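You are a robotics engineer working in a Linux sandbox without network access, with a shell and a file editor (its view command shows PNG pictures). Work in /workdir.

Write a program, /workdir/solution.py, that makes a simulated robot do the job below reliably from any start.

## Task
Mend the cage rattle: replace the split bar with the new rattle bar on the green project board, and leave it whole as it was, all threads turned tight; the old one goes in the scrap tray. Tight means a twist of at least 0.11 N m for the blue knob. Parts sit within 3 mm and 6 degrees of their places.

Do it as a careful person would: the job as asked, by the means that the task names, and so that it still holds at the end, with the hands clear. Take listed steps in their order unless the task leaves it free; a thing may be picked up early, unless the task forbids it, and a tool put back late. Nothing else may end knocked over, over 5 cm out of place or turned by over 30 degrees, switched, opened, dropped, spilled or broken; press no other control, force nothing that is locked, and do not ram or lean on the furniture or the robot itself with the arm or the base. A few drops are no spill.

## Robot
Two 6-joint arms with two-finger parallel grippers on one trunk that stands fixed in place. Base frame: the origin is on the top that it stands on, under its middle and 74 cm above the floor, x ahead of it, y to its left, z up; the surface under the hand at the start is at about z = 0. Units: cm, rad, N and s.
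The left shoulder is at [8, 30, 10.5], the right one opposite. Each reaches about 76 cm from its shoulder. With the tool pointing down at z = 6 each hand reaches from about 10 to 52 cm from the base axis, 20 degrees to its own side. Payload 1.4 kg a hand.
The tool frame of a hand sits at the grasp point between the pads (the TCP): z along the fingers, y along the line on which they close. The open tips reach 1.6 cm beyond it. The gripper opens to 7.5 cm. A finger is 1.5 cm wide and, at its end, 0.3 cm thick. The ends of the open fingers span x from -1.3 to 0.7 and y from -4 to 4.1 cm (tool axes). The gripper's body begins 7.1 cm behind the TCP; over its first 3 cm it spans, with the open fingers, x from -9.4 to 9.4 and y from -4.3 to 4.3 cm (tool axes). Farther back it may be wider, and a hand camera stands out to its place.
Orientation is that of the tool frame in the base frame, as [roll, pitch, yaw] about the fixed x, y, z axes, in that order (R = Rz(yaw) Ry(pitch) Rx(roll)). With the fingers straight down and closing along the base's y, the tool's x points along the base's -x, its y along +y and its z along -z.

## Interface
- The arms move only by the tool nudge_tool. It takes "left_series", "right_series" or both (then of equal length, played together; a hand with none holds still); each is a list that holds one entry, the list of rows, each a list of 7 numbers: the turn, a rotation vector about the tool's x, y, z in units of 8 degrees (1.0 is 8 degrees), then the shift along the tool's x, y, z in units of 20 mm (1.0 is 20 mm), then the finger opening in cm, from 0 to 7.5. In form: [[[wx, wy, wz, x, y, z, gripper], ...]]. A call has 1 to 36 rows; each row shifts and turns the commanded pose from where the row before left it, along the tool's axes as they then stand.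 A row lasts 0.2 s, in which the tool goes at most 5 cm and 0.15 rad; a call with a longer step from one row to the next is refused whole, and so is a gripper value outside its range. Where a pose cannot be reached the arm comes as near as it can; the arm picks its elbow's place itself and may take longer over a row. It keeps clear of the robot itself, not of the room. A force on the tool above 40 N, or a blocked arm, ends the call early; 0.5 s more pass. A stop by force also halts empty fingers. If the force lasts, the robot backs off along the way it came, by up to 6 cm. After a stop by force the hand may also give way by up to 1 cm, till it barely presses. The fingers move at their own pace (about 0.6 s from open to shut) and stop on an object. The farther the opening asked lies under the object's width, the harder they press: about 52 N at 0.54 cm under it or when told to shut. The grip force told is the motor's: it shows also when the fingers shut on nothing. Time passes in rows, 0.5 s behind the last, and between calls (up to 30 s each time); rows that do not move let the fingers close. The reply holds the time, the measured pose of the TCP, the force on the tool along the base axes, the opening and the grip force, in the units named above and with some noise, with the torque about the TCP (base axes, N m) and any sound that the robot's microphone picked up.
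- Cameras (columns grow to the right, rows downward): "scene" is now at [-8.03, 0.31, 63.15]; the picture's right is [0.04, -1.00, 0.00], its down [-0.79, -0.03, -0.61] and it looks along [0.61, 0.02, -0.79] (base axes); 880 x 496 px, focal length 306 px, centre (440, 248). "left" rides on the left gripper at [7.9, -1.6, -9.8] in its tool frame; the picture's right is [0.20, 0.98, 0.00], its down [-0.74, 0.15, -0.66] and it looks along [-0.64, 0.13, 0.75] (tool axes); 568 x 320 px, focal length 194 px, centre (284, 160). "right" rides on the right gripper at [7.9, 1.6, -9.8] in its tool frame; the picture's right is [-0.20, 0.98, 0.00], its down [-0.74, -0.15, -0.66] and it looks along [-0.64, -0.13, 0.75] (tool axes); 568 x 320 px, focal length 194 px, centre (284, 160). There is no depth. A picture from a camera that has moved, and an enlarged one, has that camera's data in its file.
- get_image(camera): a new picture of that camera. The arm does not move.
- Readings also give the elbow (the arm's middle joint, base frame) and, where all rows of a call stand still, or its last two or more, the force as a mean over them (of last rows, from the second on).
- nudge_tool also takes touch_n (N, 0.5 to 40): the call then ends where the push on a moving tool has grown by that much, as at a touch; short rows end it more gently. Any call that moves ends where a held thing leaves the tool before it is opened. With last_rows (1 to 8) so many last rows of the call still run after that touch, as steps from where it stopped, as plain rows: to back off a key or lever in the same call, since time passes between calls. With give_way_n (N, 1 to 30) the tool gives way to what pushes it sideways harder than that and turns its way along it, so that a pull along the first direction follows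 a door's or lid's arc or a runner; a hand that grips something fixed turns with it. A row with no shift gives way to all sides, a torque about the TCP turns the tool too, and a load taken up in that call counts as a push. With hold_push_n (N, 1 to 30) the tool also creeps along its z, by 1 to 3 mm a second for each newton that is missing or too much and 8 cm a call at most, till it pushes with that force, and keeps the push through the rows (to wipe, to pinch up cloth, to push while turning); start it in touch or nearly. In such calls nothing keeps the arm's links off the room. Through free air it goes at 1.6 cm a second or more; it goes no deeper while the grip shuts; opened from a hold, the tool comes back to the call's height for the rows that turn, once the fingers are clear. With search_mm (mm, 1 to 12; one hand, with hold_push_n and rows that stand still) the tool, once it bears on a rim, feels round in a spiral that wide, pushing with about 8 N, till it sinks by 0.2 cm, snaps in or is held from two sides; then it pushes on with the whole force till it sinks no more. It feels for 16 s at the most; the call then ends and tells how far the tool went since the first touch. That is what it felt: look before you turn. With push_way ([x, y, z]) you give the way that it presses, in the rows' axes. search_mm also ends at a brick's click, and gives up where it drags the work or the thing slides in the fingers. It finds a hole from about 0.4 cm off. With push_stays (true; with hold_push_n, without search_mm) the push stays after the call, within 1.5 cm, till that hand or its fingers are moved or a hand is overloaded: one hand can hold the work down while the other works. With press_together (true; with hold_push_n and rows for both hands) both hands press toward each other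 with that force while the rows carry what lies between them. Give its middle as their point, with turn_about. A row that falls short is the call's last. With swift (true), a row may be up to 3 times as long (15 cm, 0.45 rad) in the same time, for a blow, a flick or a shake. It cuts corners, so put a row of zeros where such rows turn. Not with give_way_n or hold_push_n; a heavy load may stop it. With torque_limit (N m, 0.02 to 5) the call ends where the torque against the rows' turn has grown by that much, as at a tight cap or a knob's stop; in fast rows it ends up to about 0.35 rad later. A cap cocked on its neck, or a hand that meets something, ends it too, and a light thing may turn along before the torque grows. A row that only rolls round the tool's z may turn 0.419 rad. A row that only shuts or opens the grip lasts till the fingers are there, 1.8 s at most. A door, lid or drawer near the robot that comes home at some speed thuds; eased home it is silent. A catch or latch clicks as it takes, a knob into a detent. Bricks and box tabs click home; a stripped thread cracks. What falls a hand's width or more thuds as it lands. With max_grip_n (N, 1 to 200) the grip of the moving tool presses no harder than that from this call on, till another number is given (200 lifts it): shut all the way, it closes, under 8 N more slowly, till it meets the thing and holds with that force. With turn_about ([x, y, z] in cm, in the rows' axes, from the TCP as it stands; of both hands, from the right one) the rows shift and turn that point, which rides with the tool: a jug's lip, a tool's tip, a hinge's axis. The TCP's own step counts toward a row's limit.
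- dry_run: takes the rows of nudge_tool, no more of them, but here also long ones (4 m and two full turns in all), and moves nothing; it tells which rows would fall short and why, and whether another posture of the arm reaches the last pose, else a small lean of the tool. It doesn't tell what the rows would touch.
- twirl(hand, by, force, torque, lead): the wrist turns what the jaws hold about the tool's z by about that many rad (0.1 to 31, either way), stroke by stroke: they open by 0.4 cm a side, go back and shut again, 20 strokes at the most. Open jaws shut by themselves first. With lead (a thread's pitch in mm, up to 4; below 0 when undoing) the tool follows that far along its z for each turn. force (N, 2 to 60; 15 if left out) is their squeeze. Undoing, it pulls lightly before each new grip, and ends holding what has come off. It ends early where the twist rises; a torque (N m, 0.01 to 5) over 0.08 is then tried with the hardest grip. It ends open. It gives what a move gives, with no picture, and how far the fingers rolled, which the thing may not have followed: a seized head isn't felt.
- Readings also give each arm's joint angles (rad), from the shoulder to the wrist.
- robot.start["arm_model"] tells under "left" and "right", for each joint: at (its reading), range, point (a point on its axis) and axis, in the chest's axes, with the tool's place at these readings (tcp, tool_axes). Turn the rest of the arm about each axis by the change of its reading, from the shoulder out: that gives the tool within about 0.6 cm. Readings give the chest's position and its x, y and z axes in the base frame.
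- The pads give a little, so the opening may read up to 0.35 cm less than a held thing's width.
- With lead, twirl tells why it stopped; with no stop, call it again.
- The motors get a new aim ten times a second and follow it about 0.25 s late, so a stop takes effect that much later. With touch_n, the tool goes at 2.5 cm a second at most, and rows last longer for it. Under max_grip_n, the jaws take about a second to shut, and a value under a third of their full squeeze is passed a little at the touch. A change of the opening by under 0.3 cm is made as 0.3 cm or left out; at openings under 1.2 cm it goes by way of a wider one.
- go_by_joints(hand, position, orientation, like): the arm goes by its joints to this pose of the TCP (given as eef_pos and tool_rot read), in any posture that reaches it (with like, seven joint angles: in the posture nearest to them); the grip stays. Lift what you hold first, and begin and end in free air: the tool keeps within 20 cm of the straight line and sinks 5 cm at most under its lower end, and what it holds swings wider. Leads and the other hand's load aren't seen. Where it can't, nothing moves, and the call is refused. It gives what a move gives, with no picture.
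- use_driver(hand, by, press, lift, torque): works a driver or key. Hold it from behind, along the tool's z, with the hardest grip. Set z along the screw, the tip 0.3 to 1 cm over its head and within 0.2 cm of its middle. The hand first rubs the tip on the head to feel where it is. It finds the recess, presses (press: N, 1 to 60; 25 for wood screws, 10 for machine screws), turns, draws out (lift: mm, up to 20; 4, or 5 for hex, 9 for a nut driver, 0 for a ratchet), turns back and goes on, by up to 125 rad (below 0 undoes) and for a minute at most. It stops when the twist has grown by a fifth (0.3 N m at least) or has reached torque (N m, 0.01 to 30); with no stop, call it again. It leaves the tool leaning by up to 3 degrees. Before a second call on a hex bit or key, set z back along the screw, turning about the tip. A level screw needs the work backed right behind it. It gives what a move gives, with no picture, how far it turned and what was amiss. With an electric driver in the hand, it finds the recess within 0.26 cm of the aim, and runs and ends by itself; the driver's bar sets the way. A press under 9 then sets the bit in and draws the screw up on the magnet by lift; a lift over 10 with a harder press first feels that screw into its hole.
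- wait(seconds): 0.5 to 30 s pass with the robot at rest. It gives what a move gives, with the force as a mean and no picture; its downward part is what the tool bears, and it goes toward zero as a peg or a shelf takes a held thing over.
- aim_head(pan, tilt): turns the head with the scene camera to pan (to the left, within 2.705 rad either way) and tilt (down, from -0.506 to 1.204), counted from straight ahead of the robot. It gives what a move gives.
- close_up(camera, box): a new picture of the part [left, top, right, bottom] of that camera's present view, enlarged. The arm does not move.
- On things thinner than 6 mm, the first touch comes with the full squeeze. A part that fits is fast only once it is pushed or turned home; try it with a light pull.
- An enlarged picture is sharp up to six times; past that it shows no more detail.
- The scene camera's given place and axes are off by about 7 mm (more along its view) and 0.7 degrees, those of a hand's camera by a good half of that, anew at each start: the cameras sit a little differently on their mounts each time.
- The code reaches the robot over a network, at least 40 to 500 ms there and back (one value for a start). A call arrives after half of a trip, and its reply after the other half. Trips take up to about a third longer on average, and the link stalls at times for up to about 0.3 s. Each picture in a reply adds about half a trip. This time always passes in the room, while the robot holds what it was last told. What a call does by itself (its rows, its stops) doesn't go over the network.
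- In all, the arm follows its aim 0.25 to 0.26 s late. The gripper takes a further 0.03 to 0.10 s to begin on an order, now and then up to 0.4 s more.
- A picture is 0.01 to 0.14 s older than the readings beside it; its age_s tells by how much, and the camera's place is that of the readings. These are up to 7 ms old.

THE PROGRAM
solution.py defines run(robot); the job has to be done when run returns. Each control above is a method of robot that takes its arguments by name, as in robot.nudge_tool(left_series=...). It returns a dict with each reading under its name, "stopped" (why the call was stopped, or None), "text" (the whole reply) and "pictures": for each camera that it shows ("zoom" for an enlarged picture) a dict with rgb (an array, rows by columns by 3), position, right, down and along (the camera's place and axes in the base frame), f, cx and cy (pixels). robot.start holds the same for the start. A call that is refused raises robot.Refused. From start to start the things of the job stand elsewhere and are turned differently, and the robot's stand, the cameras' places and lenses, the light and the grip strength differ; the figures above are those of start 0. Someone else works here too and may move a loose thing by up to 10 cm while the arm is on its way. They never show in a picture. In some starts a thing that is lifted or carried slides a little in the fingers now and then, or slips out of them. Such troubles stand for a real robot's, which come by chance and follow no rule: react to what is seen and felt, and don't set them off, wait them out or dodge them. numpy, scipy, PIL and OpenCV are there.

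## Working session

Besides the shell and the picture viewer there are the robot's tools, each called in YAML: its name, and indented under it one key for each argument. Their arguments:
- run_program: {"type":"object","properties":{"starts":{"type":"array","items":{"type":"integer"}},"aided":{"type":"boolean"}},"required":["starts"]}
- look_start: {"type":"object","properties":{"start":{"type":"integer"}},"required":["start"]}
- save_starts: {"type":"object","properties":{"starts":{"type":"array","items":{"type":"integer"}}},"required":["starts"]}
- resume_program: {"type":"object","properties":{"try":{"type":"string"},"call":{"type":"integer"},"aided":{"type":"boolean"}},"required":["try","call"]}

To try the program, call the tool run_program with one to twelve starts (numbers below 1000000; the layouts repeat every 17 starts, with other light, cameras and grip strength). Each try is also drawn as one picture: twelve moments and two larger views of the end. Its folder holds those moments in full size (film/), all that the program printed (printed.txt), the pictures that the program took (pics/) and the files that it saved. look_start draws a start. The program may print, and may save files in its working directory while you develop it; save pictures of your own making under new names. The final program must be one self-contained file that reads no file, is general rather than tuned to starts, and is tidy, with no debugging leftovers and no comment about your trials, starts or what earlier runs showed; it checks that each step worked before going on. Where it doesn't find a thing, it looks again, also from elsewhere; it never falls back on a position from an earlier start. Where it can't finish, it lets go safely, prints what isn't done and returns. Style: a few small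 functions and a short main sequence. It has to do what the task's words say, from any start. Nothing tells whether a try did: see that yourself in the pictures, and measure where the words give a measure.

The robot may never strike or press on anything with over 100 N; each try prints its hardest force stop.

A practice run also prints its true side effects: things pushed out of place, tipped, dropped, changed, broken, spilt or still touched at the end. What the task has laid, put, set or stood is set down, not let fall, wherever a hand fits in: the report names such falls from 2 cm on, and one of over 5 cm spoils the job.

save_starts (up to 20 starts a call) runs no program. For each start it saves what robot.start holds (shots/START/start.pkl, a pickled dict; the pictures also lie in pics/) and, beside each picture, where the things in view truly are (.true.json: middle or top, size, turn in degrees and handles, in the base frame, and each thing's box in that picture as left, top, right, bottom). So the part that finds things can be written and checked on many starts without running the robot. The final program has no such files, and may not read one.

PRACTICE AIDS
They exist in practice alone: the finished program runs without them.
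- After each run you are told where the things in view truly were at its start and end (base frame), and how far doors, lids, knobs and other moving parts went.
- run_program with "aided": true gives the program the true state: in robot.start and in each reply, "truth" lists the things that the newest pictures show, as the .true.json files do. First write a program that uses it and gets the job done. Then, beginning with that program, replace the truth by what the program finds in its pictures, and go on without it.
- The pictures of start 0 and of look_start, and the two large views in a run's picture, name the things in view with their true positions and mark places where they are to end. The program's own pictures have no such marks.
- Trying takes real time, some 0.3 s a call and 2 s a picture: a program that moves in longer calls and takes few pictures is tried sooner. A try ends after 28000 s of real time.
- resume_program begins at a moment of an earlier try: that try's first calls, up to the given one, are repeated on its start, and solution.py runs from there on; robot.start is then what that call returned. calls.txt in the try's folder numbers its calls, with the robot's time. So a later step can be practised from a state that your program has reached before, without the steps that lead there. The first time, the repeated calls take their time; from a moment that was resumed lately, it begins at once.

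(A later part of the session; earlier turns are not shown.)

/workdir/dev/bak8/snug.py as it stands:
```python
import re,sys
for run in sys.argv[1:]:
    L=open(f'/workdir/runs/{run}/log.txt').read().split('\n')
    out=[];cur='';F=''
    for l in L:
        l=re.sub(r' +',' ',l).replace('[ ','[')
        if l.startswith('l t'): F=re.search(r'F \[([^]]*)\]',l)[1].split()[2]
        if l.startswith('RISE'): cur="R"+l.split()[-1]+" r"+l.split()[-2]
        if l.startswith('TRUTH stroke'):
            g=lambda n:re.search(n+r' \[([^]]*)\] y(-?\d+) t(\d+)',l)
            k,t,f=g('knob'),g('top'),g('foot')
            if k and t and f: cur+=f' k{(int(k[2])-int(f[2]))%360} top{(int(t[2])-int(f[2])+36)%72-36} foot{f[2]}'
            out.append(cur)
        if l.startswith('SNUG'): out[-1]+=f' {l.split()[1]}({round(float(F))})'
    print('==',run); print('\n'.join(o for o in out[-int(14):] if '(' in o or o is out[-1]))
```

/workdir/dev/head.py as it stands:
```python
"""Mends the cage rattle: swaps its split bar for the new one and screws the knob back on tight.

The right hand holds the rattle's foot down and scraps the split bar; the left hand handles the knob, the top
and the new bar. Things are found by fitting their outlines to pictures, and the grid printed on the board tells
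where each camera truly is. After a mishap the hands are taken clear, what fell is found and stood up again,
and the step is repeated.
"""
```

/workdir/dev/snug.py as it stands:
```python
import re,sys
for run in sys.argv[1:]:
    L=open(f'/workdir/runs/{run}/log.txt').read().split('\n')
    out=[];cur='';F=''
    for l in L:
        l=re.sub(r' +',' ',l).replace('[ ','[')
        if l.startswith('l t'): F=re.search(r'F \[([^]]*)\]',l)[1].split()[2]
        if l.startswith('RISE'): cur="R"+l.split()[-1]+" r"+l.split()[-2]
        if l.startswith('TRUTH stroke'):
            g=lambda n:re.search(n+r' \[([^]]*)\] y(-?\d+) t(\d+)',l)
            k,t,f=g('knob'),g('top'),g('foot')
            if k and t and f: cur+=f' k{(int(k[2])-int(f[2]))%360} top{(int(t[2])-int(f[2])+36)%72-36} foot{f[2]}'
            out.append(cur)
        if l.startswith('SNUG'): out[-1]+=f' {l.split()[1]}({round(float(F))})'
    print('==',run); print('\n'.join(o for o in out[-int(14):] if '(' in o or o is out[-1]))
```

run_program:
  starts: [212,213,214,221,222,224,225,227,229,231,238,241]
  aided: true

```text
start 212: the program ran to its end; ended at 1056 s after 728 calls; force stops 0; side effects: none; picture: runs/068_start212/film.png
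truly, at the start (base frame, cm): rattle bar middle [31.3, -1.4, 4.8], turned 90.0 degrees; rattle bar middle [31.3, -4.6, 4.8], turned 90.0 degrees; rattle bar middle [33.5, 10.0, 4.4], turned 90.0 degrees; rattle top middle [33.5, -3.0, 8.7], turned 90.0 degrees; blue knob middle [33.5, -3.0, 11.1], turned 90.0 degrees; rattle scrap top [33.5, -17.5, 1.2], turned 90.0 degrees; scrap tray middle [33.5, -17.5, 1.9], turned 90.0 degrees; pink t-shirt middle [18.9, 45.7, 3.2], its own corners (two of the hem, then the upper outer ends) [[29.1, 48.4, 0.2], [20.2, 49.9, 0.1], [11.6, 52.9, 0.3], [22.7, 36.4, 0.1]], the middle of its top edge [9.3, 42.3, 0.9], 23% lying open; rattle foot middle [33.5, -3.0, 5.7], turned 90.0 degrees; green project board middle [33.5, -3.0, 1.2], turned 90.0 degrees
truly, at the end (base frame, cm): red rattle ring middle [34.4, -3.0, 3.0], turned 89.0 degrees; rattle bar middle [35.3, -0.5, 4.8], turned 89.0 degrees; rattle bar middle [32.2, -1.4, 4.8], turned 89.0 degrees; rattle bar middle [32.2, -4.6, 4.8], turned 89.0 degrees; rattle bar middle [35.2, -5.6, 4.8], turned 89.0 degrees; rattle top middle [34.4, -3.1, 8.7], turned 89.0 degrees; blue knob middle [34.4, -3.0, 11.1], turned 113.0 degrees; split bar middle [33.7, -17.5, 1.7], turned 114.0 degrees; rattle scrap top [34.0, -17.5, 1.2], turned 90.0 degrees; scrap tray middle [34.0, -17.5, 1.9], turned 90.0 degrees; pink t-shirt middle [18.9, 45.7, 3.2], its own corners (two of the hem, then the upper outer ends) [[29.1, 48.4, 0.2], [20.2, 49.9, 0.1], [11.6, 52.9, 0.3], [22.7, 36.4, 0.1]], the middle of its top edge [9.3, 42.3, 0.9], 23% lying open; rattle foot middle [34.4, -3.0, 5.7], turned 89.0 degrees; green project board middle [34.0, -3.0, 1.2], turned 90.0 degrees
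The knob has taken a twist of 0.20 N m.
The rattle is mended, its knob is tight and the split bar lies in the scrap tray.

start 213: the program ran to its end; ended at 946 s after 655 calls; force stops 0; side effects: none; picture: runs/068_start213/film.png
truly, at the start (base frame, cm): red rattle ring middle [38.5, 2.0, 3.0], turned 90.0 degrees; rattle bar middle [39.3, 4.6, 4.8], turned 90.0 degrees; rattle bar middle [36.3, 3.6, 4.8], turned 90.0 degrees; rattle bar middle [36.3, 0.4, 4.8], turned 90.0 degrees; rattle bar middle [38.5, 15.0, 4.4], turned 90.0 degrees; rattle top middle [38.5, 2.0, 8.7], turned 90.0 degrees; blue knob middle [38.5, 2.0, 11.1], turned 90.0 degrees; split bar middle [41.2, 2.0, 4.8], turned 90.0 degrees; rattle scrap top [38.5, -12.5, 1.2], turned 90.0 degrees; scrap tray middle [38.5, -12.5, 1.9], turned 90.0 degrees; pink t-shirt middle [23.9, 50.7, 3.2], its own corners (two of the hem, then the upper outer ends) [[34.1, 53.4, 0.2], [25.2, 54.9, 0.1], [16.6, 57.9, 0.3], [27.7, 41.4, 0.1]], the middle of its top edge [14.3, 47.3, 0.9], 23% lying open; rattle foot middle [38.5, 2.0, 5.7], turned 90.0 degrees; green project board middle [38.5, 2.0, 1.2], turned 90.0 degrees
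truly, at the end (base frame, cm): red rattle ring middle [39.2, 1.3, 3.0], turned 84.0 degrees; yellow rattle ring middle [39.2, 1.3, 4.5], turned 84.0 degrees; rattle bar middle [40.4, 3.8, 4.8], turned 83.0 degrees; rattle bar middle [37.3, 3.1, 4.8], turned 82.0 degrees; rattle bar middle [36.9, 0.0, 4.8], turned 86.0 degrees; rattle bar middle [39.8, -1.3, 4.8], turned 83.0 degrees; rattle top middle [39.3, 1.3, 8.7], turned 84.0 degrees; blue knob middle [39.3, 1.4, 11.1], turned 124.0 degrees; split bar middle [38.7, -12.6, 1.7], turned 119.0 degrees; rattle scrap top [38.8, -12.7, 1.2], turned 90.0 degrees; pink t-shirt middle [23.9, 50.7, 3.2], its own corners (two of the hem, then the upper outer ends) [[34.1, 53.4, 0.2], [25.2, 54.9, 0.1], [16.6, 57.9, 0.3], [27.7, 41.4, 0.1]], the middle of its top edge [14.3, 47.3, 0.9], 23% lying open; scrap tray middle [38.8, -12.7, 1.9], turned 90.0 degrees; green project board middle [38.8, 1.8, 1.2], turned 90.0 degrees; rattle foot middle [39.3, 1.4, 5.7], turned 84.0 degrees
The knob has taken a twist of 0.19 N m.
The rattle is mended, its knob is tight and the split bar lies in the scrap tray.

start 214: the program ran to its end; ended at 1100 s after 690 calls; force stops 0; side effects: none; picture: runs/068_start214/film.png
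truly, at the start (base frame, cm): rattle bar middle [31.3, -1.4, 4.8], turned 90.0 degrees; rattle bar middle [31.3, -4.6, 4.8], turned 90.0 degrees; rattle bar middle [33.5, 10.0, 4.4], turned 90.0 degrees; rattle top middle [33.5, -3.0, 8.7], turned 90.0 degrees; blue knob middle [33.5, -3.0, 11.1], turned 90.0 degrees; rattle scrap top [33.5, -17.5, 1.2], turned 90.0 degrees; scrap tray middle [33.5, -17.5, 1.9], turned 90.0 degrees; pink t-shirt middle [18.9, 45.7, 3.2], its own corners (two of the hem, then the upper outer ends) [[29.1, 48.4, 0.2], [20.2, 49.9, 0.1], [11.6, 52.9, 0.3], [22.7, 36.4, 0.1]], the middle of its top edge [9.3, 42.3, 0.9], 23% lying open; rattle foot middle [33.5, -3.0, 5.7], turned 90.0 degrees; green project board middle [33.5, -3.0, 1.2], turned 90.0 degrees
truly, at the end (base frame, cm): red rattle ring middle [34.3, -3.3, 3.0], turned 83.0 degrees; rattle bar middle [35.3, -0.9, 4.8], turned 84.0 degrees; rattle bar middle [32.2, -1.5, 4.8], turned 85.0 degrees; rattle bar middle [31.8, -4.6, 4.8], turned 86.0 degrees; rattle bar middle [34.7, -6.0, 4.8], turned 84.0 degrees; rattle top middle [34.2, -3.4, 8.7], turned 84.0 degrees; blue knob middle [34.2, -3.3, 11.1], turned 121.0 degrees; split bar middle [32.8, -18.0, 1.7], turned 115.0 degrees; rattle scrap top [33.6, -17.5, 1.2], turned 90.0 degrees; scrap tray middle [33.6, -17.5, 1.9], turned 90.0 degrees; pink t-shirt middle [18.9, 45.7, 3.2], its own corners (two of the hem, then the upper outer ends) [[29.1, 48.4, 0.2], [20.2, 49.9, 0.1], [11.6, 52.9, 0.3], [22.7, 36.4, 0.1]], the middle of its top edge [9.3, 42.3, 0.9], 23% lying open; rattle foot middle [34.2, -3.3, 5.7], turned 83.0 degrees; green project board middle [33.7, -3.1, 1.2], turned 90.0 degrees
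The knob has taken a twist of 0.24 N m.
The rattle is mended, its knob is tight and the split bar lies in the scrap tray.

start 221: the program ran to its end; ended at 1034 s after 643 calls; force stops 0; side effects: none; picture: runs/068_start221/film.png
truly, at the start (base frame, cm): rattle bar middle [26.3, 3.6, 4.8], turned 90.0 degrees; rattle bar middle [26.3, 0.4, 4.8], turned 90.0 degrees; rattle bar middle [28.5, 15.0, 4.4], turned 90.0 degrees; rattle top middle [28.5, 2.0, 8.7], turned 90.0 degrees; blue knob middle [28.5, 2.0, 11.1], turned 90.0 degrees; rattle scrap top [28.5, -12.5, 1.2], turned 90.0 degrees; scrap tray middle [28.5, -12.5, 1.9], turned 90.0 degrees; rattle foot middle [28.5, 2.0, 5.7], turned 90.0 degrees; green project board middle [28.5, 2.0, 1.2], turned 90.0 degrees; pink t-shirt middle [13.9, 50.7, 3.2], its own corners (two of the hem, then the upper outer ends) [[24.1, 53.4, 0.2], [15.2, 54.9, 0.1], [6.6, 57.9, 0.3], [17.7, 41.4, 0.1]], the middle of its top edge [4.3, 47.3, 0.9], 23% lying open
truly, at the end (base frame, cm): red rattle ring middle [29.1, 1.7, 3.0], turned 88.0 degrees; rattle bar middle [26.9, 3.5, 4.8], turned 87.0 degrees; rattle bar middle [26.8, 0.3, 4.8], turned 85.0 degrees; rattle bar middle [29.8, -0.8, 4.8], turned 86.0 degrees; rattle top middle [29.0, 1.8, 8.7], turned 88.0 degrees; blue knob middle [29.0, 1.8, 11.1], turned 85.0 degrees; split bar middle [28.0, -12.9, 1.7], turned 126.0 degrees; rattle scrap top [28.5, -12.5, 1.2], turned 90.0 degrees; scrap tray middle [28.5, -12.5, 1.9], turned 90.0 degrees; pink t-shirt middle [13.9, 50.7, 3.2], its own corners (two of the hem, then the upper outer ends) [[24.1, 53.4, 0.2], [15.2, 54.9, 0.1], [6.6, 57.9, 0.3], [17.7, 41.4, 0.1]],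 the middle of its top edge [4.3, 47.3, 0.9], 23% lying open; rattle foot middle [29.0, 1.8, 5.7], turned 88.0 degrees; green project board middle [28.8, 1.9, 1.2], turned 90.0 degrees
The knob has taken a twist of 0.24 N m.
The rattle is mended, its knob is tight and the split bar lies in the scrap tray.

start 222: the program ran to its end; ended at 1119 s after 697 calls; force stops 0; side effects: none; picture: runs/068_start222/film.png
truly, at the start (base frame, cm): red rattle ring middle [33.5, -3.0, 3.0], turned 90.0 degrees; rattle bar middle [31.3, -1.4, 4.8], turned 90.0 degrees; rattle bar middle [31.3, -4.6, 4.8], turned 90.0 degrees; rattle bar middle [33.5, 10.0, 4.4], turned 90.0 degrees; rattle top middle [33.5, -3.0, 8.7], turned 90.0 degrees; blue knob middle [33.5, -3.0, 11.1], turned 90.0 degrees; rattle scrap top [33.5, -17.5, 1.2], turned 90.0 degrees; scrap tray middle [33.5, -17.5, 1.9], turned 90.0 degrees; pink t-shirt middle [18.9, 45.7, 3.2], its own corners (two of the hem, then the upper outer ends) [[29.1, 48.4, 0.2], [20.2, 49.9, 0.1], [11.6, 52.9, 0.3], [22.7, 36.4, 0.1]], the middle of its top edge [9.3, 42.3, 0.9], 23% lying open; rattle foot middle [33.5, -3.0, 5.7], turned 90.0 degrees; green project board middle [33.5, -3.0, 1.2], turned 90.0 degrees
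truly, at the end (base frame, cm): red rattle ring middle [34.4, -3.0, 3.0], turned 91.0 degrees; rattle bar middle [35.2, -0.5, 4.8], turned 93.0 degrees; rattle bar middle [32.2, -1.5, 4.8], turned 93.0 degrees; rattle bar middle [32.3, -4.7, 4.8], turned 94.0 degrees; rattle bar middle [35.3, -5.6, 4.8], turned 94.0 degrees; rattle top middle [34.4, -3.1, 8.7], turned 91.0 degrees; blue knob middle [34.4, -3.1, 11.1], turned 142.0 degrees; split bar middle [33.7, -17.6, 1.7], turned 115.0 degrees; rattle scrap top [33.8, -17.5, 1.2], turned 90.0 degrees; scrap tray middle [33.8, -17.5, 1.9], turned 90.0 degrees; pink t-shirt middle [18.9, 45.7, 3.2], its own corners (two of the hem, then the upper outer ends) [[29.1, 48.4, 0.2], [20.2, 49.9, 0.1], [11.6, 52.9, 0.3], [22.7, 36.4, 0.1]], the middle of its top edge [9.3, 42.3, 0.9], 23% lying open; rattle foot middle [34.4, -3.1, 5.7], turned 91.0 degrees; green project board middle [33.8, -3.0, 1.2], turned 90.0 degrees
The knob has taken a twist of 0.21 N m.
The rattle is mended, its knob is tight and the split bar lies in the scrap tray.

start 224: the program ran to its end; ended at 988 s after 630 calls; force stops 0; side effects: none; picture: runs/068_start224/film.png
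truly, at the start (base frame, cm): rattle bar middle [26.3, 3.6, 4.8], turned 90.0 degrees; rattle bar middle [26.3, 0.4, 4.8], turned 90.0 degrees; rattle bar middle [28.5, 15.0, 4.4], turned 90.0 degrees; rattle top middle [28.5, 2.0, 8.7], turned 90.0 degrees; blue knob middle [28.5, 2.0, 11.1], turned 90.0 degrees; rattle scrap top [28.5, -12.5, 1.2], turned 90.0 degrees; scrap tray middle [28.5, -12.5, 1.9], turned 90.0 degrees; rattle foot middle [28.5, 2.0, 5.7], turned 90.0 degrees; green project board middle [28.5, 2.0, 1.2], turned 90.0 degrees; pink t-shirt middle [13.9, 50.7, 3.2], its own corners (two of the hem, then the upper outer ends) [[24.1, 53.4, 0.2], [15.2, 54.9, 0.1], [6.6, 57.9, 0.3], [17.7, 41.4, 0.1]], the middle of its top edge [4.3, 47.3, 0.9], 23% lying open
truly, at the end (base frame, cm): red rattle ring middle [28.8, 1.6, 3.0], turned 83.0 degrees; rattle bar middle [26.8, 3.4, 4.8], turned 82.0 degrees; rattle bar middle [26.4, 0.2, 4.8], turned 82.0 degrees; rattle bar middle [29.3, -1.1, 4.8], turned 83.0 degrees; rattle top middle [28.7, 1.5, 8.7], turned 84.0 degrees; blue knob middle [28.8, 1.6, 11.1], turned 120.0 degrees; split bar middle [28.8, -12.3, 1.7], turned 127.0 degrees; rattle scrap top [28.5, -12.6, 1.2], turned 90.0 degrees; scrap tray middle [28.5, -12.6, 1.9], turned 90.0 degrees; pink t-shirt middle [13.9, 50.7, 3.2], its own corners (two of the hem, then the upper outer ends) [[24.1, 53.4, 0.2], [15.2, 54.9, 0.1], [6.6, 57.9, 0.3], [17.7, 41.4, 0.1]], the middle of its top edge [4.3, 47.3, 0.9], 23% lying open; rattle foot middle [28.8, 1.6, 5.7], turned 84.0 degrees; green project board middle [28.5, 1.9, 1.2], turned 90.0 degrees
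The knob has taken a twist of 0.21 N m.
The rattle is mended, its knob is tight and the split bar lies in the scrap tray.

start 225: the program ran to its end; ended at 1040 s after 712 calls; force stops 0; side effects: none; picture: runs/068_start225/film.png
truly, at the start (base frame, cm): rattle bar middle [31.3, -1.4, 4.8], turned 90.0 degrees; rattle bar middle [31.3, -4.6, 4.8], turned 90.0 degrees; rattle bar middle [33.5, 10.0, 4.4], turned 90.0 degrees; rattle top middle [33.5, -3.0, 8.7], turned 90.0 degrees; blue knob middle [33.5, -3.0, 11.1], turned 90.0 degrees; rattle scrap top [33.5, -17.5, 1.2], turned 90.0 degrees; scrap tray middle [33.5, -17.5, 1.9], turned 90.0 degrees; pink t-shirt middle [18.9, 45.7, 3.2], its own corners (two of the hem, then the upper outer ends) [[29.1, 48.4, 0.2], [20.2, 49.9, 0.1], [11.6, 52.9, 0.3], [22.7, 36.4, 0.1]], the middle of its top edge [9.3, 42.3, 0.9], 23% lying open; rattle foot middle [33.5, -3.0, 5.7], turned 90.0 degrees; green project board middle [33.5, -3.0, 1.2], turned 90.0 degrees
truly, at the end (base frame, cm): red rattle ring middle [34.6, -3.3, 3.0], turned 88.0 degrees; rattle bar middle [35.6, -0.8, 4.8], turned 86.0 degrees; rattle bar middle [32.5, -1.7, 4.8], turned 88.0 degrees; rattle bar middle [32.4, -4.9, 4.8], turned 89.0 degrees; rattle bar middle [35.4, -6.0, 4.8], turned 86.0 degrees; rattle top middle [34.6, -3.4, 8.7], turned 88.0 degrees; blue knob middle [34.6, -3.4, 11.1], turned 138.0 degrees; split bar middle [33.7, -17.5, 1.7], turned 116.0 degrees; rattle scrap top [34.0, -17.5, 1.2], turned 90.0 degrees; scrap tray middle [34.0, -17.5, 1.9], turned 90.0 degrees; pink t-shirt middle [18.9, 45.7, 3.2], its own corners (two of the hem, then the upper outer ends) [[29.1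, 48.4, 0.2], [20.2, 49.9, 0.1], [11.6, 52.9, 0.3], [22.7, 36.4, 0.1]], the middle of its top edge [9.3, 42.3, 0.9], 23% lying open; rattle foot middle [34.6, -3.4, 5.7], turned 88.0 degrees; green project board middle [34.0, -3.0, 1.2], turned 90.0 degrees
The knob has taken a twist of 0.26 N m.
The rattle is mended, its knob is tight and the split bar lies in the scrap tray.

start 227: the program ran to its end; ended at 1014 s after 652 calls; force stops 0; side effects: none; picture: runs/068_start227/film.png
truly, at the start (base frame, cm): rattle bar middle [31.3, -1.4, 4.8], turned 90.0 degrees; rattle bar middle [31.3, -4.6, 4.8], turned 90.0 degrees; rattle bar middle [33.5, 10.0, 4.4], turned 90.0 degrees; rattle top middle [33.5, -3.0, 8.7], turned 90.0 degrees; blue knob middle [33.5, -3.0, 11.1], turned 90.0 degrees; rattle scrap top [33.5, -17.5, 1.2], turned 90.0 degrees; scrap tray middle [33.5, -17.5, 1.9], turned 90.0 degrees; pink t-shirt middle [18.9, 45.7, 3.2], its own corners (two of the hem, then the upper outer ends) [[29.1, 48.4, 0.2], [20.2, 49.9, 0.1], [11.6, 52.9, 0.3], [22.7, 36.4, 0.1]], the middle of its top edge [9.3, 42.3, 0.9], 23% lying open; rattle foot middle [33.5, -3.0, 5.7], turned 90.0 degrees; green project board middle [33.5, -3.0, 1.2], turned 90.0 degrees
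truly, at the end (base frame, cm): red rattle ring middle [34.9, -3.6, 3.0], turned 88.0 degrees; rattle bar middle [35.9, -1.1, 4.8], turned 85.0 degrees; rattle bar middle [32.8, -1.9, 4.8], turned 84.0 degrees; rattle bar middle [32.6, -5.0, 4.8], turned 85.0 degrees; rattle bar middle [35.5, -6.3, 4.8], turned 84.0 degrees; rattle top middle [34.9, -3.7, 8.7], turned 85.0 degrees; blue knob middle [34.9, -3.6, 11.1], turned 119.0 degrees; split bar middle [34.0, -17.6, 1.7], turned 117.0 degrees; rattle scrap top [34.0, -17.5, 1.2], turned 90.0 degrees; scrap tray middle [34.0, -17.5, 1.9], turned 90.0 degrees; pink t-shirt middle [18.9, 45.7, 3.2], its own corners (two of the hem, then the upper outer ends) [[29.1, 48.4, 0.2], [20.2, 49.9, 0.1], [11.6, 52.9, 0.3], [22.7, 36.4, 0.1]], the middle of its top edge [9.3, 42.3, 0.9], 23% lying open; rattle foot middle [34.9, -3.6, 5.7], turned 85.0 degrees; green project board middle [34.0, -3.0, 1.2], turned 90.0 degrees
The knob has taken a twist of 0.22 N m.
The rattle is mended, its knob is tight and the split bar lies in the scrap tray.

start 229: the program ran to its end; ended at 1058 s after 707 calls; force stops 0; side effects: none; picture: runs/068_start229/film.png
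truly, at the start (base frame, cm): rattle bar middle [31.3, -1.4, 4.8], turned 90.0 degrees; rattle bar middle [31.3, -4.6, 4.8], turned 90.0 degrees; rattle bar middle [33.5, 10.0, 4.4], turned 90.0 degrees; rattle top middle [33.5, -3.0, 8.7], turned 90.0 degrees; blue knob middle [33.5, -3.0, 11.1], turned 90.0 degrees; rattle scrap top [33.5, -17.5, 1.2], turned 90.0 degrees; scrap tray middle [33.5, -17.5, 1.9], turned 90.0 degrees; pink t-shirt middle [18.9, 45.7, 3.2], its own corners (two of the hem, then the upper outer ends) [[29.1, 48.4, 0.2], [20.2, 49.9, 0.1], [11.6, 52.9, 0.3], [22.7, 36.4, 0.1]], the middle of its top edge [9.3, 42.3, 0.9], 23% lying open; rattle foot middle [33.5, -3.0, 5.7], turned 90.0 degrees; green project board middle [33.5, -3.0, 1.2], turned 90.0 degrees
truly, at the end (base frame, cm): red rattle ring middle [34.5, -3.4, 3.0], turned 88.0 degrees; yellow rattle ring middle [34.5, -3.4, 4.5], turned 88.0 degrees; rattle bar middle [35.5, -0.8, 4.8], turned 86.0 degrees; rattle bar middle [32.4, -1.7, 4.8], turned 87.0 degrees; rattle bar middle [32.3, -4.9, 4.8], turned 88.0 degrees; rattle bar middle [35.3, -5.9, 4.8], turned 86.0 degrees; rattle top middle [34.6, -3.4, 8.7], turned 89.0 degrees; blue knob middle [34.6, -3.3, 11.1], turned 122.0 degrees; split bar middle [34.5, -17.2, 1.7], turned 114.0 degrees; rattle scrap top [34.1, -17.5, 1.2], turned 90.0 degrees; scrap tray middle [34.1, -17.5, 1.9], turned 90.0 degrees; pink t-shirt middle [18.9, 45.7, 3.2], its own corners (two of the hem, then the upper outer ends) [[29.1, 48.4, 0.2], [20.2, 49.9, 0.1], [11.6, 52.9, 0.3], [22.7, 36.4, 0.1]], the middle of its top edge [9.3, 42.3, 0.9], 23% lying open; rattle foot middle [34.6, -3.3, 5.7], turned 88.0 degrees; green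 project board middle [34.1, -3.0, 1.2], turned 90.0 degrees
The knob has taken a twist of 0.26 N m.
The rattle is mended, its knob is tight and the split bar lies in the scrap tray.

start 231: the program ran to its end; ended at 1088 s after 728 calls; force stops 0; side effects: none; picture: runs/068_start231/film.png
truly, at the start (base frame, cm): red rattle ring middle [33.5, -3.0, 3.0], turned 90.0 degrees; rattle bar middle [31.3, -1.4, 4.8], turned 90.0 degrees; rattle bar middle [31.3, -4.6, 4.8], turned 90.0 degrees; rattle bar middle [33.5, 10.0, 4.4], turned 90.0 degrees; rattle top middle [33.5, -3.0, 8.7], turned 90.0 degrees; blue knob middle [33.5, -3.0, 11.1], turned 90.0 degrees; rattle scrap top [33.5, -17.5, 1.2], turned 90.0 degrees; scrap tray middle [33.5, -17.5, 1.9], turned 90.0 degrees; pink t-shirt middle [18.9, 45.7, 3.2], its own corners (two of the hem, then the upper outer ends) [[29.1, 48.4, 0.2], [20.2, 49.9, 0.1], [11.6, 52.9, 0.3], [22.7, 36.4, 0.1]], the middle of its top edge [9.3, 42.3, 0.9], 23% lying open; rattle foot middle [33.5, -3.0, 5.7], turned 90.0 degrees; green project board middle [33.5, -3.0, 1.2], turned 90.0 degrees
truly, at the end (base frame, cm): red rattle ring middle [34.5, -3.2, 3.0], turned 87.0 degrees; rattle bar middle [35.6, -0.7, 4.8], turned 86.0 degrees; rattle bar middle [32.5, -1.5, 4.8], turned 87.0 degrees; rattle bar middle [32.3, -4.7, 4.8], turned 87.0 degrees; rattle bar middle [35.3, -5.8, 4.8], turned 87.0 degrees; rattle top middle [34.6, -3.2, 8.7], turned 87.0 degrees; blue knob middle [34.6, -3.2, 11.1], turned 125.0 degrees; split bar middle [33.3, -17.9, 1.7], turned 115.0 degrees; rattle scrap top [34.0, -17.6, 1.2], turned 90.0 degrees; scrap tray middle [34.0, -17.6, 1.9],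 turned 90.0 degrees; pink t-shirt middle [18.9, 45.7, 3.2], its own corners (two of the hem, then the upper outer ends) [[29.1, 48.4, 0.2], [20.2, 49.9, 0.1], [11.6, 52.9, 0.3], [22.7, 36.4, 0.1]], the middle of its top edge [9.3, 42.3, 0.9], 23% lying open; rattle foot middle [34.6, -3.2, 5.7], turned 87.0 degrees; green project board middle [34.0, -3.1, 1.2], turned 90.0 degrees
While trying to take the knob off: the left arm was stopped on its way (stopped in row 13 (left hand): the held thing left the tool; the commanded pose is now the measured one).
The knob has taken a twist of 0.22 N m.
The rattle is mended, its knob is tight and the split bar lies in the scrap tray.

start 238: the program ran to its end; ended at 987 s after 649 calls; force stops 0; side effects: none; picture: runs/068_start238/film.png
truly, at the start (base frame, cm): rattle bar middle [26.3, 3.6, 4.8], turned 90.0 degrees; rattle bar middle [26.3, 0.4, 4.8], turned 90.0 degrees; rattle bar middle [28.5, 15.0, 4.4], turned 90.0 degrees; rattle top middle [28.5, 2.0, 8.7], turned 90.0 degrees; blue knob middle [28.5, 2.0, 11.1], turned 90.0 degrees; rattle scrap top [28.5, -12.5, 1.2], turned 90.0 degrees; scrap tray middle [28.5, -12.5, 1.9], turned 90.0 degrees; rattle foot middle [28.5, 2.0, 5.7], turned 90.0 degrees; green project board middle [28.5, 2.0, 1.2], turned 90.0 degrees; pink t-shirt middle [13.9, 50.7, 3.2], its own corners (two of the hem, then the upper outer ends) [[24.1, 53.4, 0.2], [15.2, 54.9, 0.1], [6.6, 57.9, 0.3], [17.7, 41.4, 0.1]], the middle of its top edge [4.3, 47.3, 0.9], 23% lying open
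truly, at the end (base frame, cm): red rattle ring middle [29.3, 1.6, 3.0], turned 77.0 degrees; rattle bar middle [27.5, 3.7, 4.8], turned 76.0 degrees; rattle bar middle [26.8, 0.6, 4.8], turned 77.0 degrees; rattle bar middle [29.4, -1.1, 4.8], turned 77.0 degrees; rattle top middle [29.2, 1.6, 8.7], turned 76.0 degrees; blue knob middle [29.3, 1.6, 11.1], turned 71.0 degrees; split bar middle [28.2, -12.7, 1.7], turned 127.0 degrees; rattle scrap top [28.6, -12.4, 1.2], turned 90.0 degrees; scrap tray middle [28.6, -12.4, 1.9], turned 90.0 degrees; pink t-shirt middle [13.9, 50.7, 3.2], its own corners (two of the hem, then the upper outer ends) [[24.1, 53.4, 0.2], [15.2, 54.9, 0.1], [6.6, 57.9, 0.3], [17.7, 41.4, 0.1]], the middle of its top edge [4.3, 47.3, 0.9], 23% lying open; rattle foot middle [29.3, 1.6, 5.7], turned 77.0 degrees; green project board middle [28.6, 2.1, 1.2], turned 90.0 degrees
The knob has taken a twist of 0.23 N m.
The rattle is mended, its knob is tight and the split bar lies in the scrap tray.

start 241: the program ran to its end; ended at 1200 s after 673 calls; force stops 0; side effects: none; picture: runs/068_start241/film.png
truly, at the start (base frame, cm): rattle bar middle [26.3, 3.6, 4.8], turned 90.0 degrees; rattle bar middle [26.3, 0.4, 4.8], turned 90.0 degrees; rattle bar middle [28.5, 15.0, 4.4], turned 90.0 degrees; rattle top middle [28.5, 2.0, 8.7], turned 90.0 degrees; blue knob middle [28.5, 2.0, 11.1], turned 90.0 degrees; rattle scrap top [28.5, -12.5, 1.2], turned 90.0 degrees; scrap tray middle [28.5, -12.5, 1.9], turned 90.0 degrees; rattle foot middle [28.5, 2.0, 5.7], turned 90.0 degrees; green project board middle [28.5, 2.0, 1.2], turned 90.0 degrees; pink t-shirt middle [13.9, 50.7, 3.2], its own corners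 (two of the hem, then the upper outer ends) [[24.1, 53.4, 0.2], [15.2, 54.9, 0.1], [6.6, 57.9, 0.3], [17.7, 41.4, 0.1]], the middle of its top edge [4.3, 47.3, 0.9], 23% lying open
truly, at the end (base frame, cm): red rattle ring middle [29.2, 1.7, 3.0], turned 85.0 degrees; rattle bar middle [27.2, 3.5, 4.8], turned 84.0 degrees; rattle bar middle [26.9, 0.3, 4.8], turned 88.0 degrees; rattle bar middle [29.8, -0.9, 4.8], turned 84.0 degrees; rattle top middle [29.2, 1.6, 8.7], turned 85.0 degrees; blue knob middle [29.2, 1.7, 11.1], turned 100.0 degrees; split bar middle [28.2, -12.9, 1.7], turned 124.0 degrees; rattle scrap top [28.7, -12.6, 1.2], turned 90.0 degrees; scrap tray middle [28.7, -12.6, 1.9], turned 90.0 degrees; pink t-shirt middle [13.9, 50.7, 3.2], its own corners (two of the hem, then the upper outer ends) [[24.1, 53.4, 0.2], [15.2, 54.9, 0.1], [6.6, 57.9, 0.3], [17.7, 41.4, 0.1]], the middle of its top edge [4.3, 47.3, 0.9], 23% lying open; rattle foot middle [29.2, 1.7, 5.7], turned 85.0 degrees; green project board middle [28.7, 1.9, 1.2], turned 90.0 degrees
The knob has taken a twist of 0.21 N m.
The rattle is mended, its knob is tight and the split bar lies in the scrap tray.
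```

```bash
cd /workdir/runs; grep -h "register" 068*/log.txt | python3 -c "
import sys,re,numpy as np
R=[]
for l in sys.stdin:
    m=re.findall(r'\[([^]]*)\]',l); t=np.array(m[0].split(),float); r=np.array(m[1].split(),float); n,q,_,d=l.split()[-4:]
    R.append([np.hypot(*t[:2]),np.linalg.norm(r),int(n),float(q),float(d)])
R=np.array(R);np.set_printoptions(precision=2,suppress=True);print(len(R));print(np.percentile(R,[0,1,10,50,90,99,100],axis=0)); print(R[(R[:,0]>2.2)|(R[:,3]<0.65)|(R[:,4]>0.12)])"; grep -h "^CAGE" 066*/log.txt 068*/log.txt | python3 -c "
import sys; print(sorted(min(eval(l[5:])) for l in sys.stdin))"; grep -c "^HOME" 068*/log.txt | sed 's/.*://' | tr '\n' ' '; echo; grep -h "^DULL" 068*/log.txt | cut -c1-50 | sed 's/  */ /g' | tr '\n' ';'; echo; cd ../dev; for s in 238 225 229; do python3 snug.py 068_start$s | sed 's/([-0-9]*)//g; s/ r[0-9.]*//' | tail -5; done; grep -n "^find\|^examine\|TROUBLE" ../runs/068_start231/log.txt | cut -c1-120
```

```text
1833
[[   0.      0.    590.     -0.08    0.01]
 [   0.      0.    789.28    0.8     0.01]
 [   0.      0.01 1097.4     0.85    0.01]
 [   0.03    0.06 1590.      0.94    0.02]
 [   0.35    0.93 1914.      0.97    0.04]
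 [   1.52    3.94 3807.48    0.98    0.06]
 [   4.02   15.89 4216.      0.99    0.14]]
[[   2.3     3.84 1004.      0.89    0.05]
 [   2.36    5.41 1394.      0.93    0.01]
 [   3.1    11.08  717.      0.01    0.14]
 [   3.34    5.12 1471.      0.87    0.01]
 [   2.21    2.45 1000.      0.85    0.05]
 [   2.02   13.7  1066.     -0.08    0.09]
 [   4.02   15.89 1926.      0.14    0.07]]
[-0.02, -0.016, -0.01, -0.01, -0.009, -0.009, -0.008, -0.008, -0.006, -0.006, -0.006, -0.005, -0.003, -0.002, -0.002, -0.002, 0.0, 0.0, 0.0, 0.0, 0.0, 0.0, 0.004]
3 3 3 3 4 3 3 3 3 3 3 3 
DULL [85.12 0. 0. 0. 0. ] [308. 44. 5;DULL [60.35 0. 0. 0. 0. ] [308. 44. 17;DULL [71.41 0. 0. 0. 0. ] [308. 44. 17;DULL [78.1 7.16 0. 0. 0. ] [308. 108. 18;DULL [67.38 0. 0. 0. 0. ] [308. 32. 5;DULL [85.25 4.25 0. 0. 0. ] [308. 120. 18;DULL [73.68 0. 0. 0. 0. ] [308. 44. 16;DULL [73.19 0. 0. 0. 0. ] [308. 32. 16;DULL [88.58 0. 0. 0. 0. ] [308. 40. 5;DULL [58.17 0. 0. 0. 0. ] [308. 32. 17;DULL [68.12 0. 3.06 25.92 2.24] [256. 120. 13;DULL [57.46 0. 0. 0. 0. ] [308. 140. 18;
R0.007 k121 top0 foot87 0.06 0.09 0.08 0.09 0.07 0.07 0.07 0.06
R0.011 k75 top-1 foot87 0.08 0.08 0.1 0.1 0.11 0.12 0.17 0.18
R-0.003 k34 top-1 foot85 0.14 0.18 0.18 0.22 0.23 0.22
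R-0.008 k5 top-1 foot81 0.26 0.26 0.36
R-0.013 k354 top-1 foot77
R0.006 k165 top0 foot90 0.05 0.04 0.08 0.06 0.08 0.06 0.06 0.08
R-0.006 k119 top-1 foot90 0.06 0.09 0.14 0.13 0.14 0.14 0.17 0.22
R-0.017 k77 top0 foot89 0.21 0.26 0.21
R-0.017 k61 top-1 foot89 0.11 -0.03 0.21 0.28 0.37
R-0.022 k50 top0 foot88
R0.023 k118 top0 foot91 0.07 0.09 0.13 0.08 0.12 0.14 0.14 0.19
R0.003 k75 top-1 foot91 0.17 0.17 0.26 0.27 0.26
R-0.004 k51 top0 foot89 0.25 0.29 0.13
R-0.007 k44 top0 foot89 0.3 0.38
R-0.005 k34 top0 foot88
7:find rattle 1 [33.77 -2.3   0.8 ] yaw 0.1 [0. 0. 1.] 0.96
9:find tray 1 [ 33.73 -16.73   0.8 ] yaw 0.1 [0. 0. 1.] 0.91
11:find new bar 1 [33.7  10.68  0.8 ] yaw -0.1 [0. 0. 1.] 1.0
338:TROUBLE take_knob_off the left arm was stopped on its way (stopped in row 13 (left hand): the held thing left the to
349:find rattle 0 [33.79 -2.26  0.8 ] yaw 2.3 [0. 0. 1.] 0.94
350:find tray 0 [ 33.72 -16.73   0.8 ] yaw 0.0 [0. 0. 1.] 0.91
351:find new bar 0 [33.71 10.68  0.8 ] yaw -0.3 [0. 0. 1.] 1.0
359:examine knob (20, 29) 2 [24.72 16.26  1.87] [0.01 0.   1.  ] 0.98 0.97
360:examine knob (20, 29) 2 [24.66 16.24  1.79] [-0.88 -0.47 -0.02] 0.86 0.79
361:examine knob (20, 29) 2 [24.59 16.17  1.82] [-0.97 -0.26 -0.01] 0.73 0.67
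477:find split bar 1 [ 36.31 -15.67   1.7 ] yaw -155.0 [-0.91 -0.42  0.  ] 0.86
591:find top 0 [25.82  6.24  0.8 ] yaw 21.8 [0. 0. 1.] 0.17
608:examine top (20, 29) 3 [27.52  8.13  2.18] [0. 0. 1.] 1.0 1.0
1263:find rattle 0 [34.72 -2.49  0.8 ] yaw -2.5 [0. 0. 1.] 0.96
```

```bash
cd /workdir/dev; ls; wc -l head.py core.py see.py bench.py job.py; cat final.py
```

```text
bak8
bench.py
bench_v4.py
bench_v5.py
bench_v6.py
build.sh
cmp_choose.py
core.py
core_old.py
core_v4.py
core_v5.py
core_v6.py
crack_data.py
crack_eval.py
crack_eval2.py
dbg.py
dbg_v5.py
dbg_v6.py
e1.py
e10.py
e11.py
e12.py
e13.py
e14.py
e15.py
e16.py
e17.py
e18.py
e19.py
e2.py
e20.py
e21.py
e22.py
e23.py
e3.py
e4.py
e5.py
e6.py
e7.py
e8.py
e9.py
ex.py
final.py
final_1.py
grid0.py
head.py
holdgap.py
job.py
job_v4.py
job_v5.py
job_v6.py
kin.py
lib0.py
loss.py
mont.py
off.py
off2.py
phase.py
rack.py
rec.py
rec.sh
see.py
see_v4.py
see_v5.py
see_v6.py
show.sh
snug.py
story.sh
t1.py
t10.py
t11.py
t12.py
t13.py
t14.py
t15.py
t16.py
t17.py
t18.py
t19.py
t2.py
t20.py
t21.py
t22.py
t23.py
t24.py
t25.py
t26.py
t27.py
t28.py
t29.py
t3.py
t30.py
t4.py
t5.py
t6.py
t7.py
t8.py
t9.py
tail.sh
tight.py
v.png
    7 head.py
  473 core.py
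  196 see.py
  285 bench.py
  704 job.py
 1665 total
import re
src=''.join(open(f'/workdir/dev/{f}.py').read() for f in ('head','core','see','bench','job'))
keep=[l for l in src.split('\n') if not re.search(r'\b(LOG|T|TRACE|DUMP|SAVE)\(|# dbg',l)]
open('/workdir/solution.py','w').write('\n'.join(keep))
```

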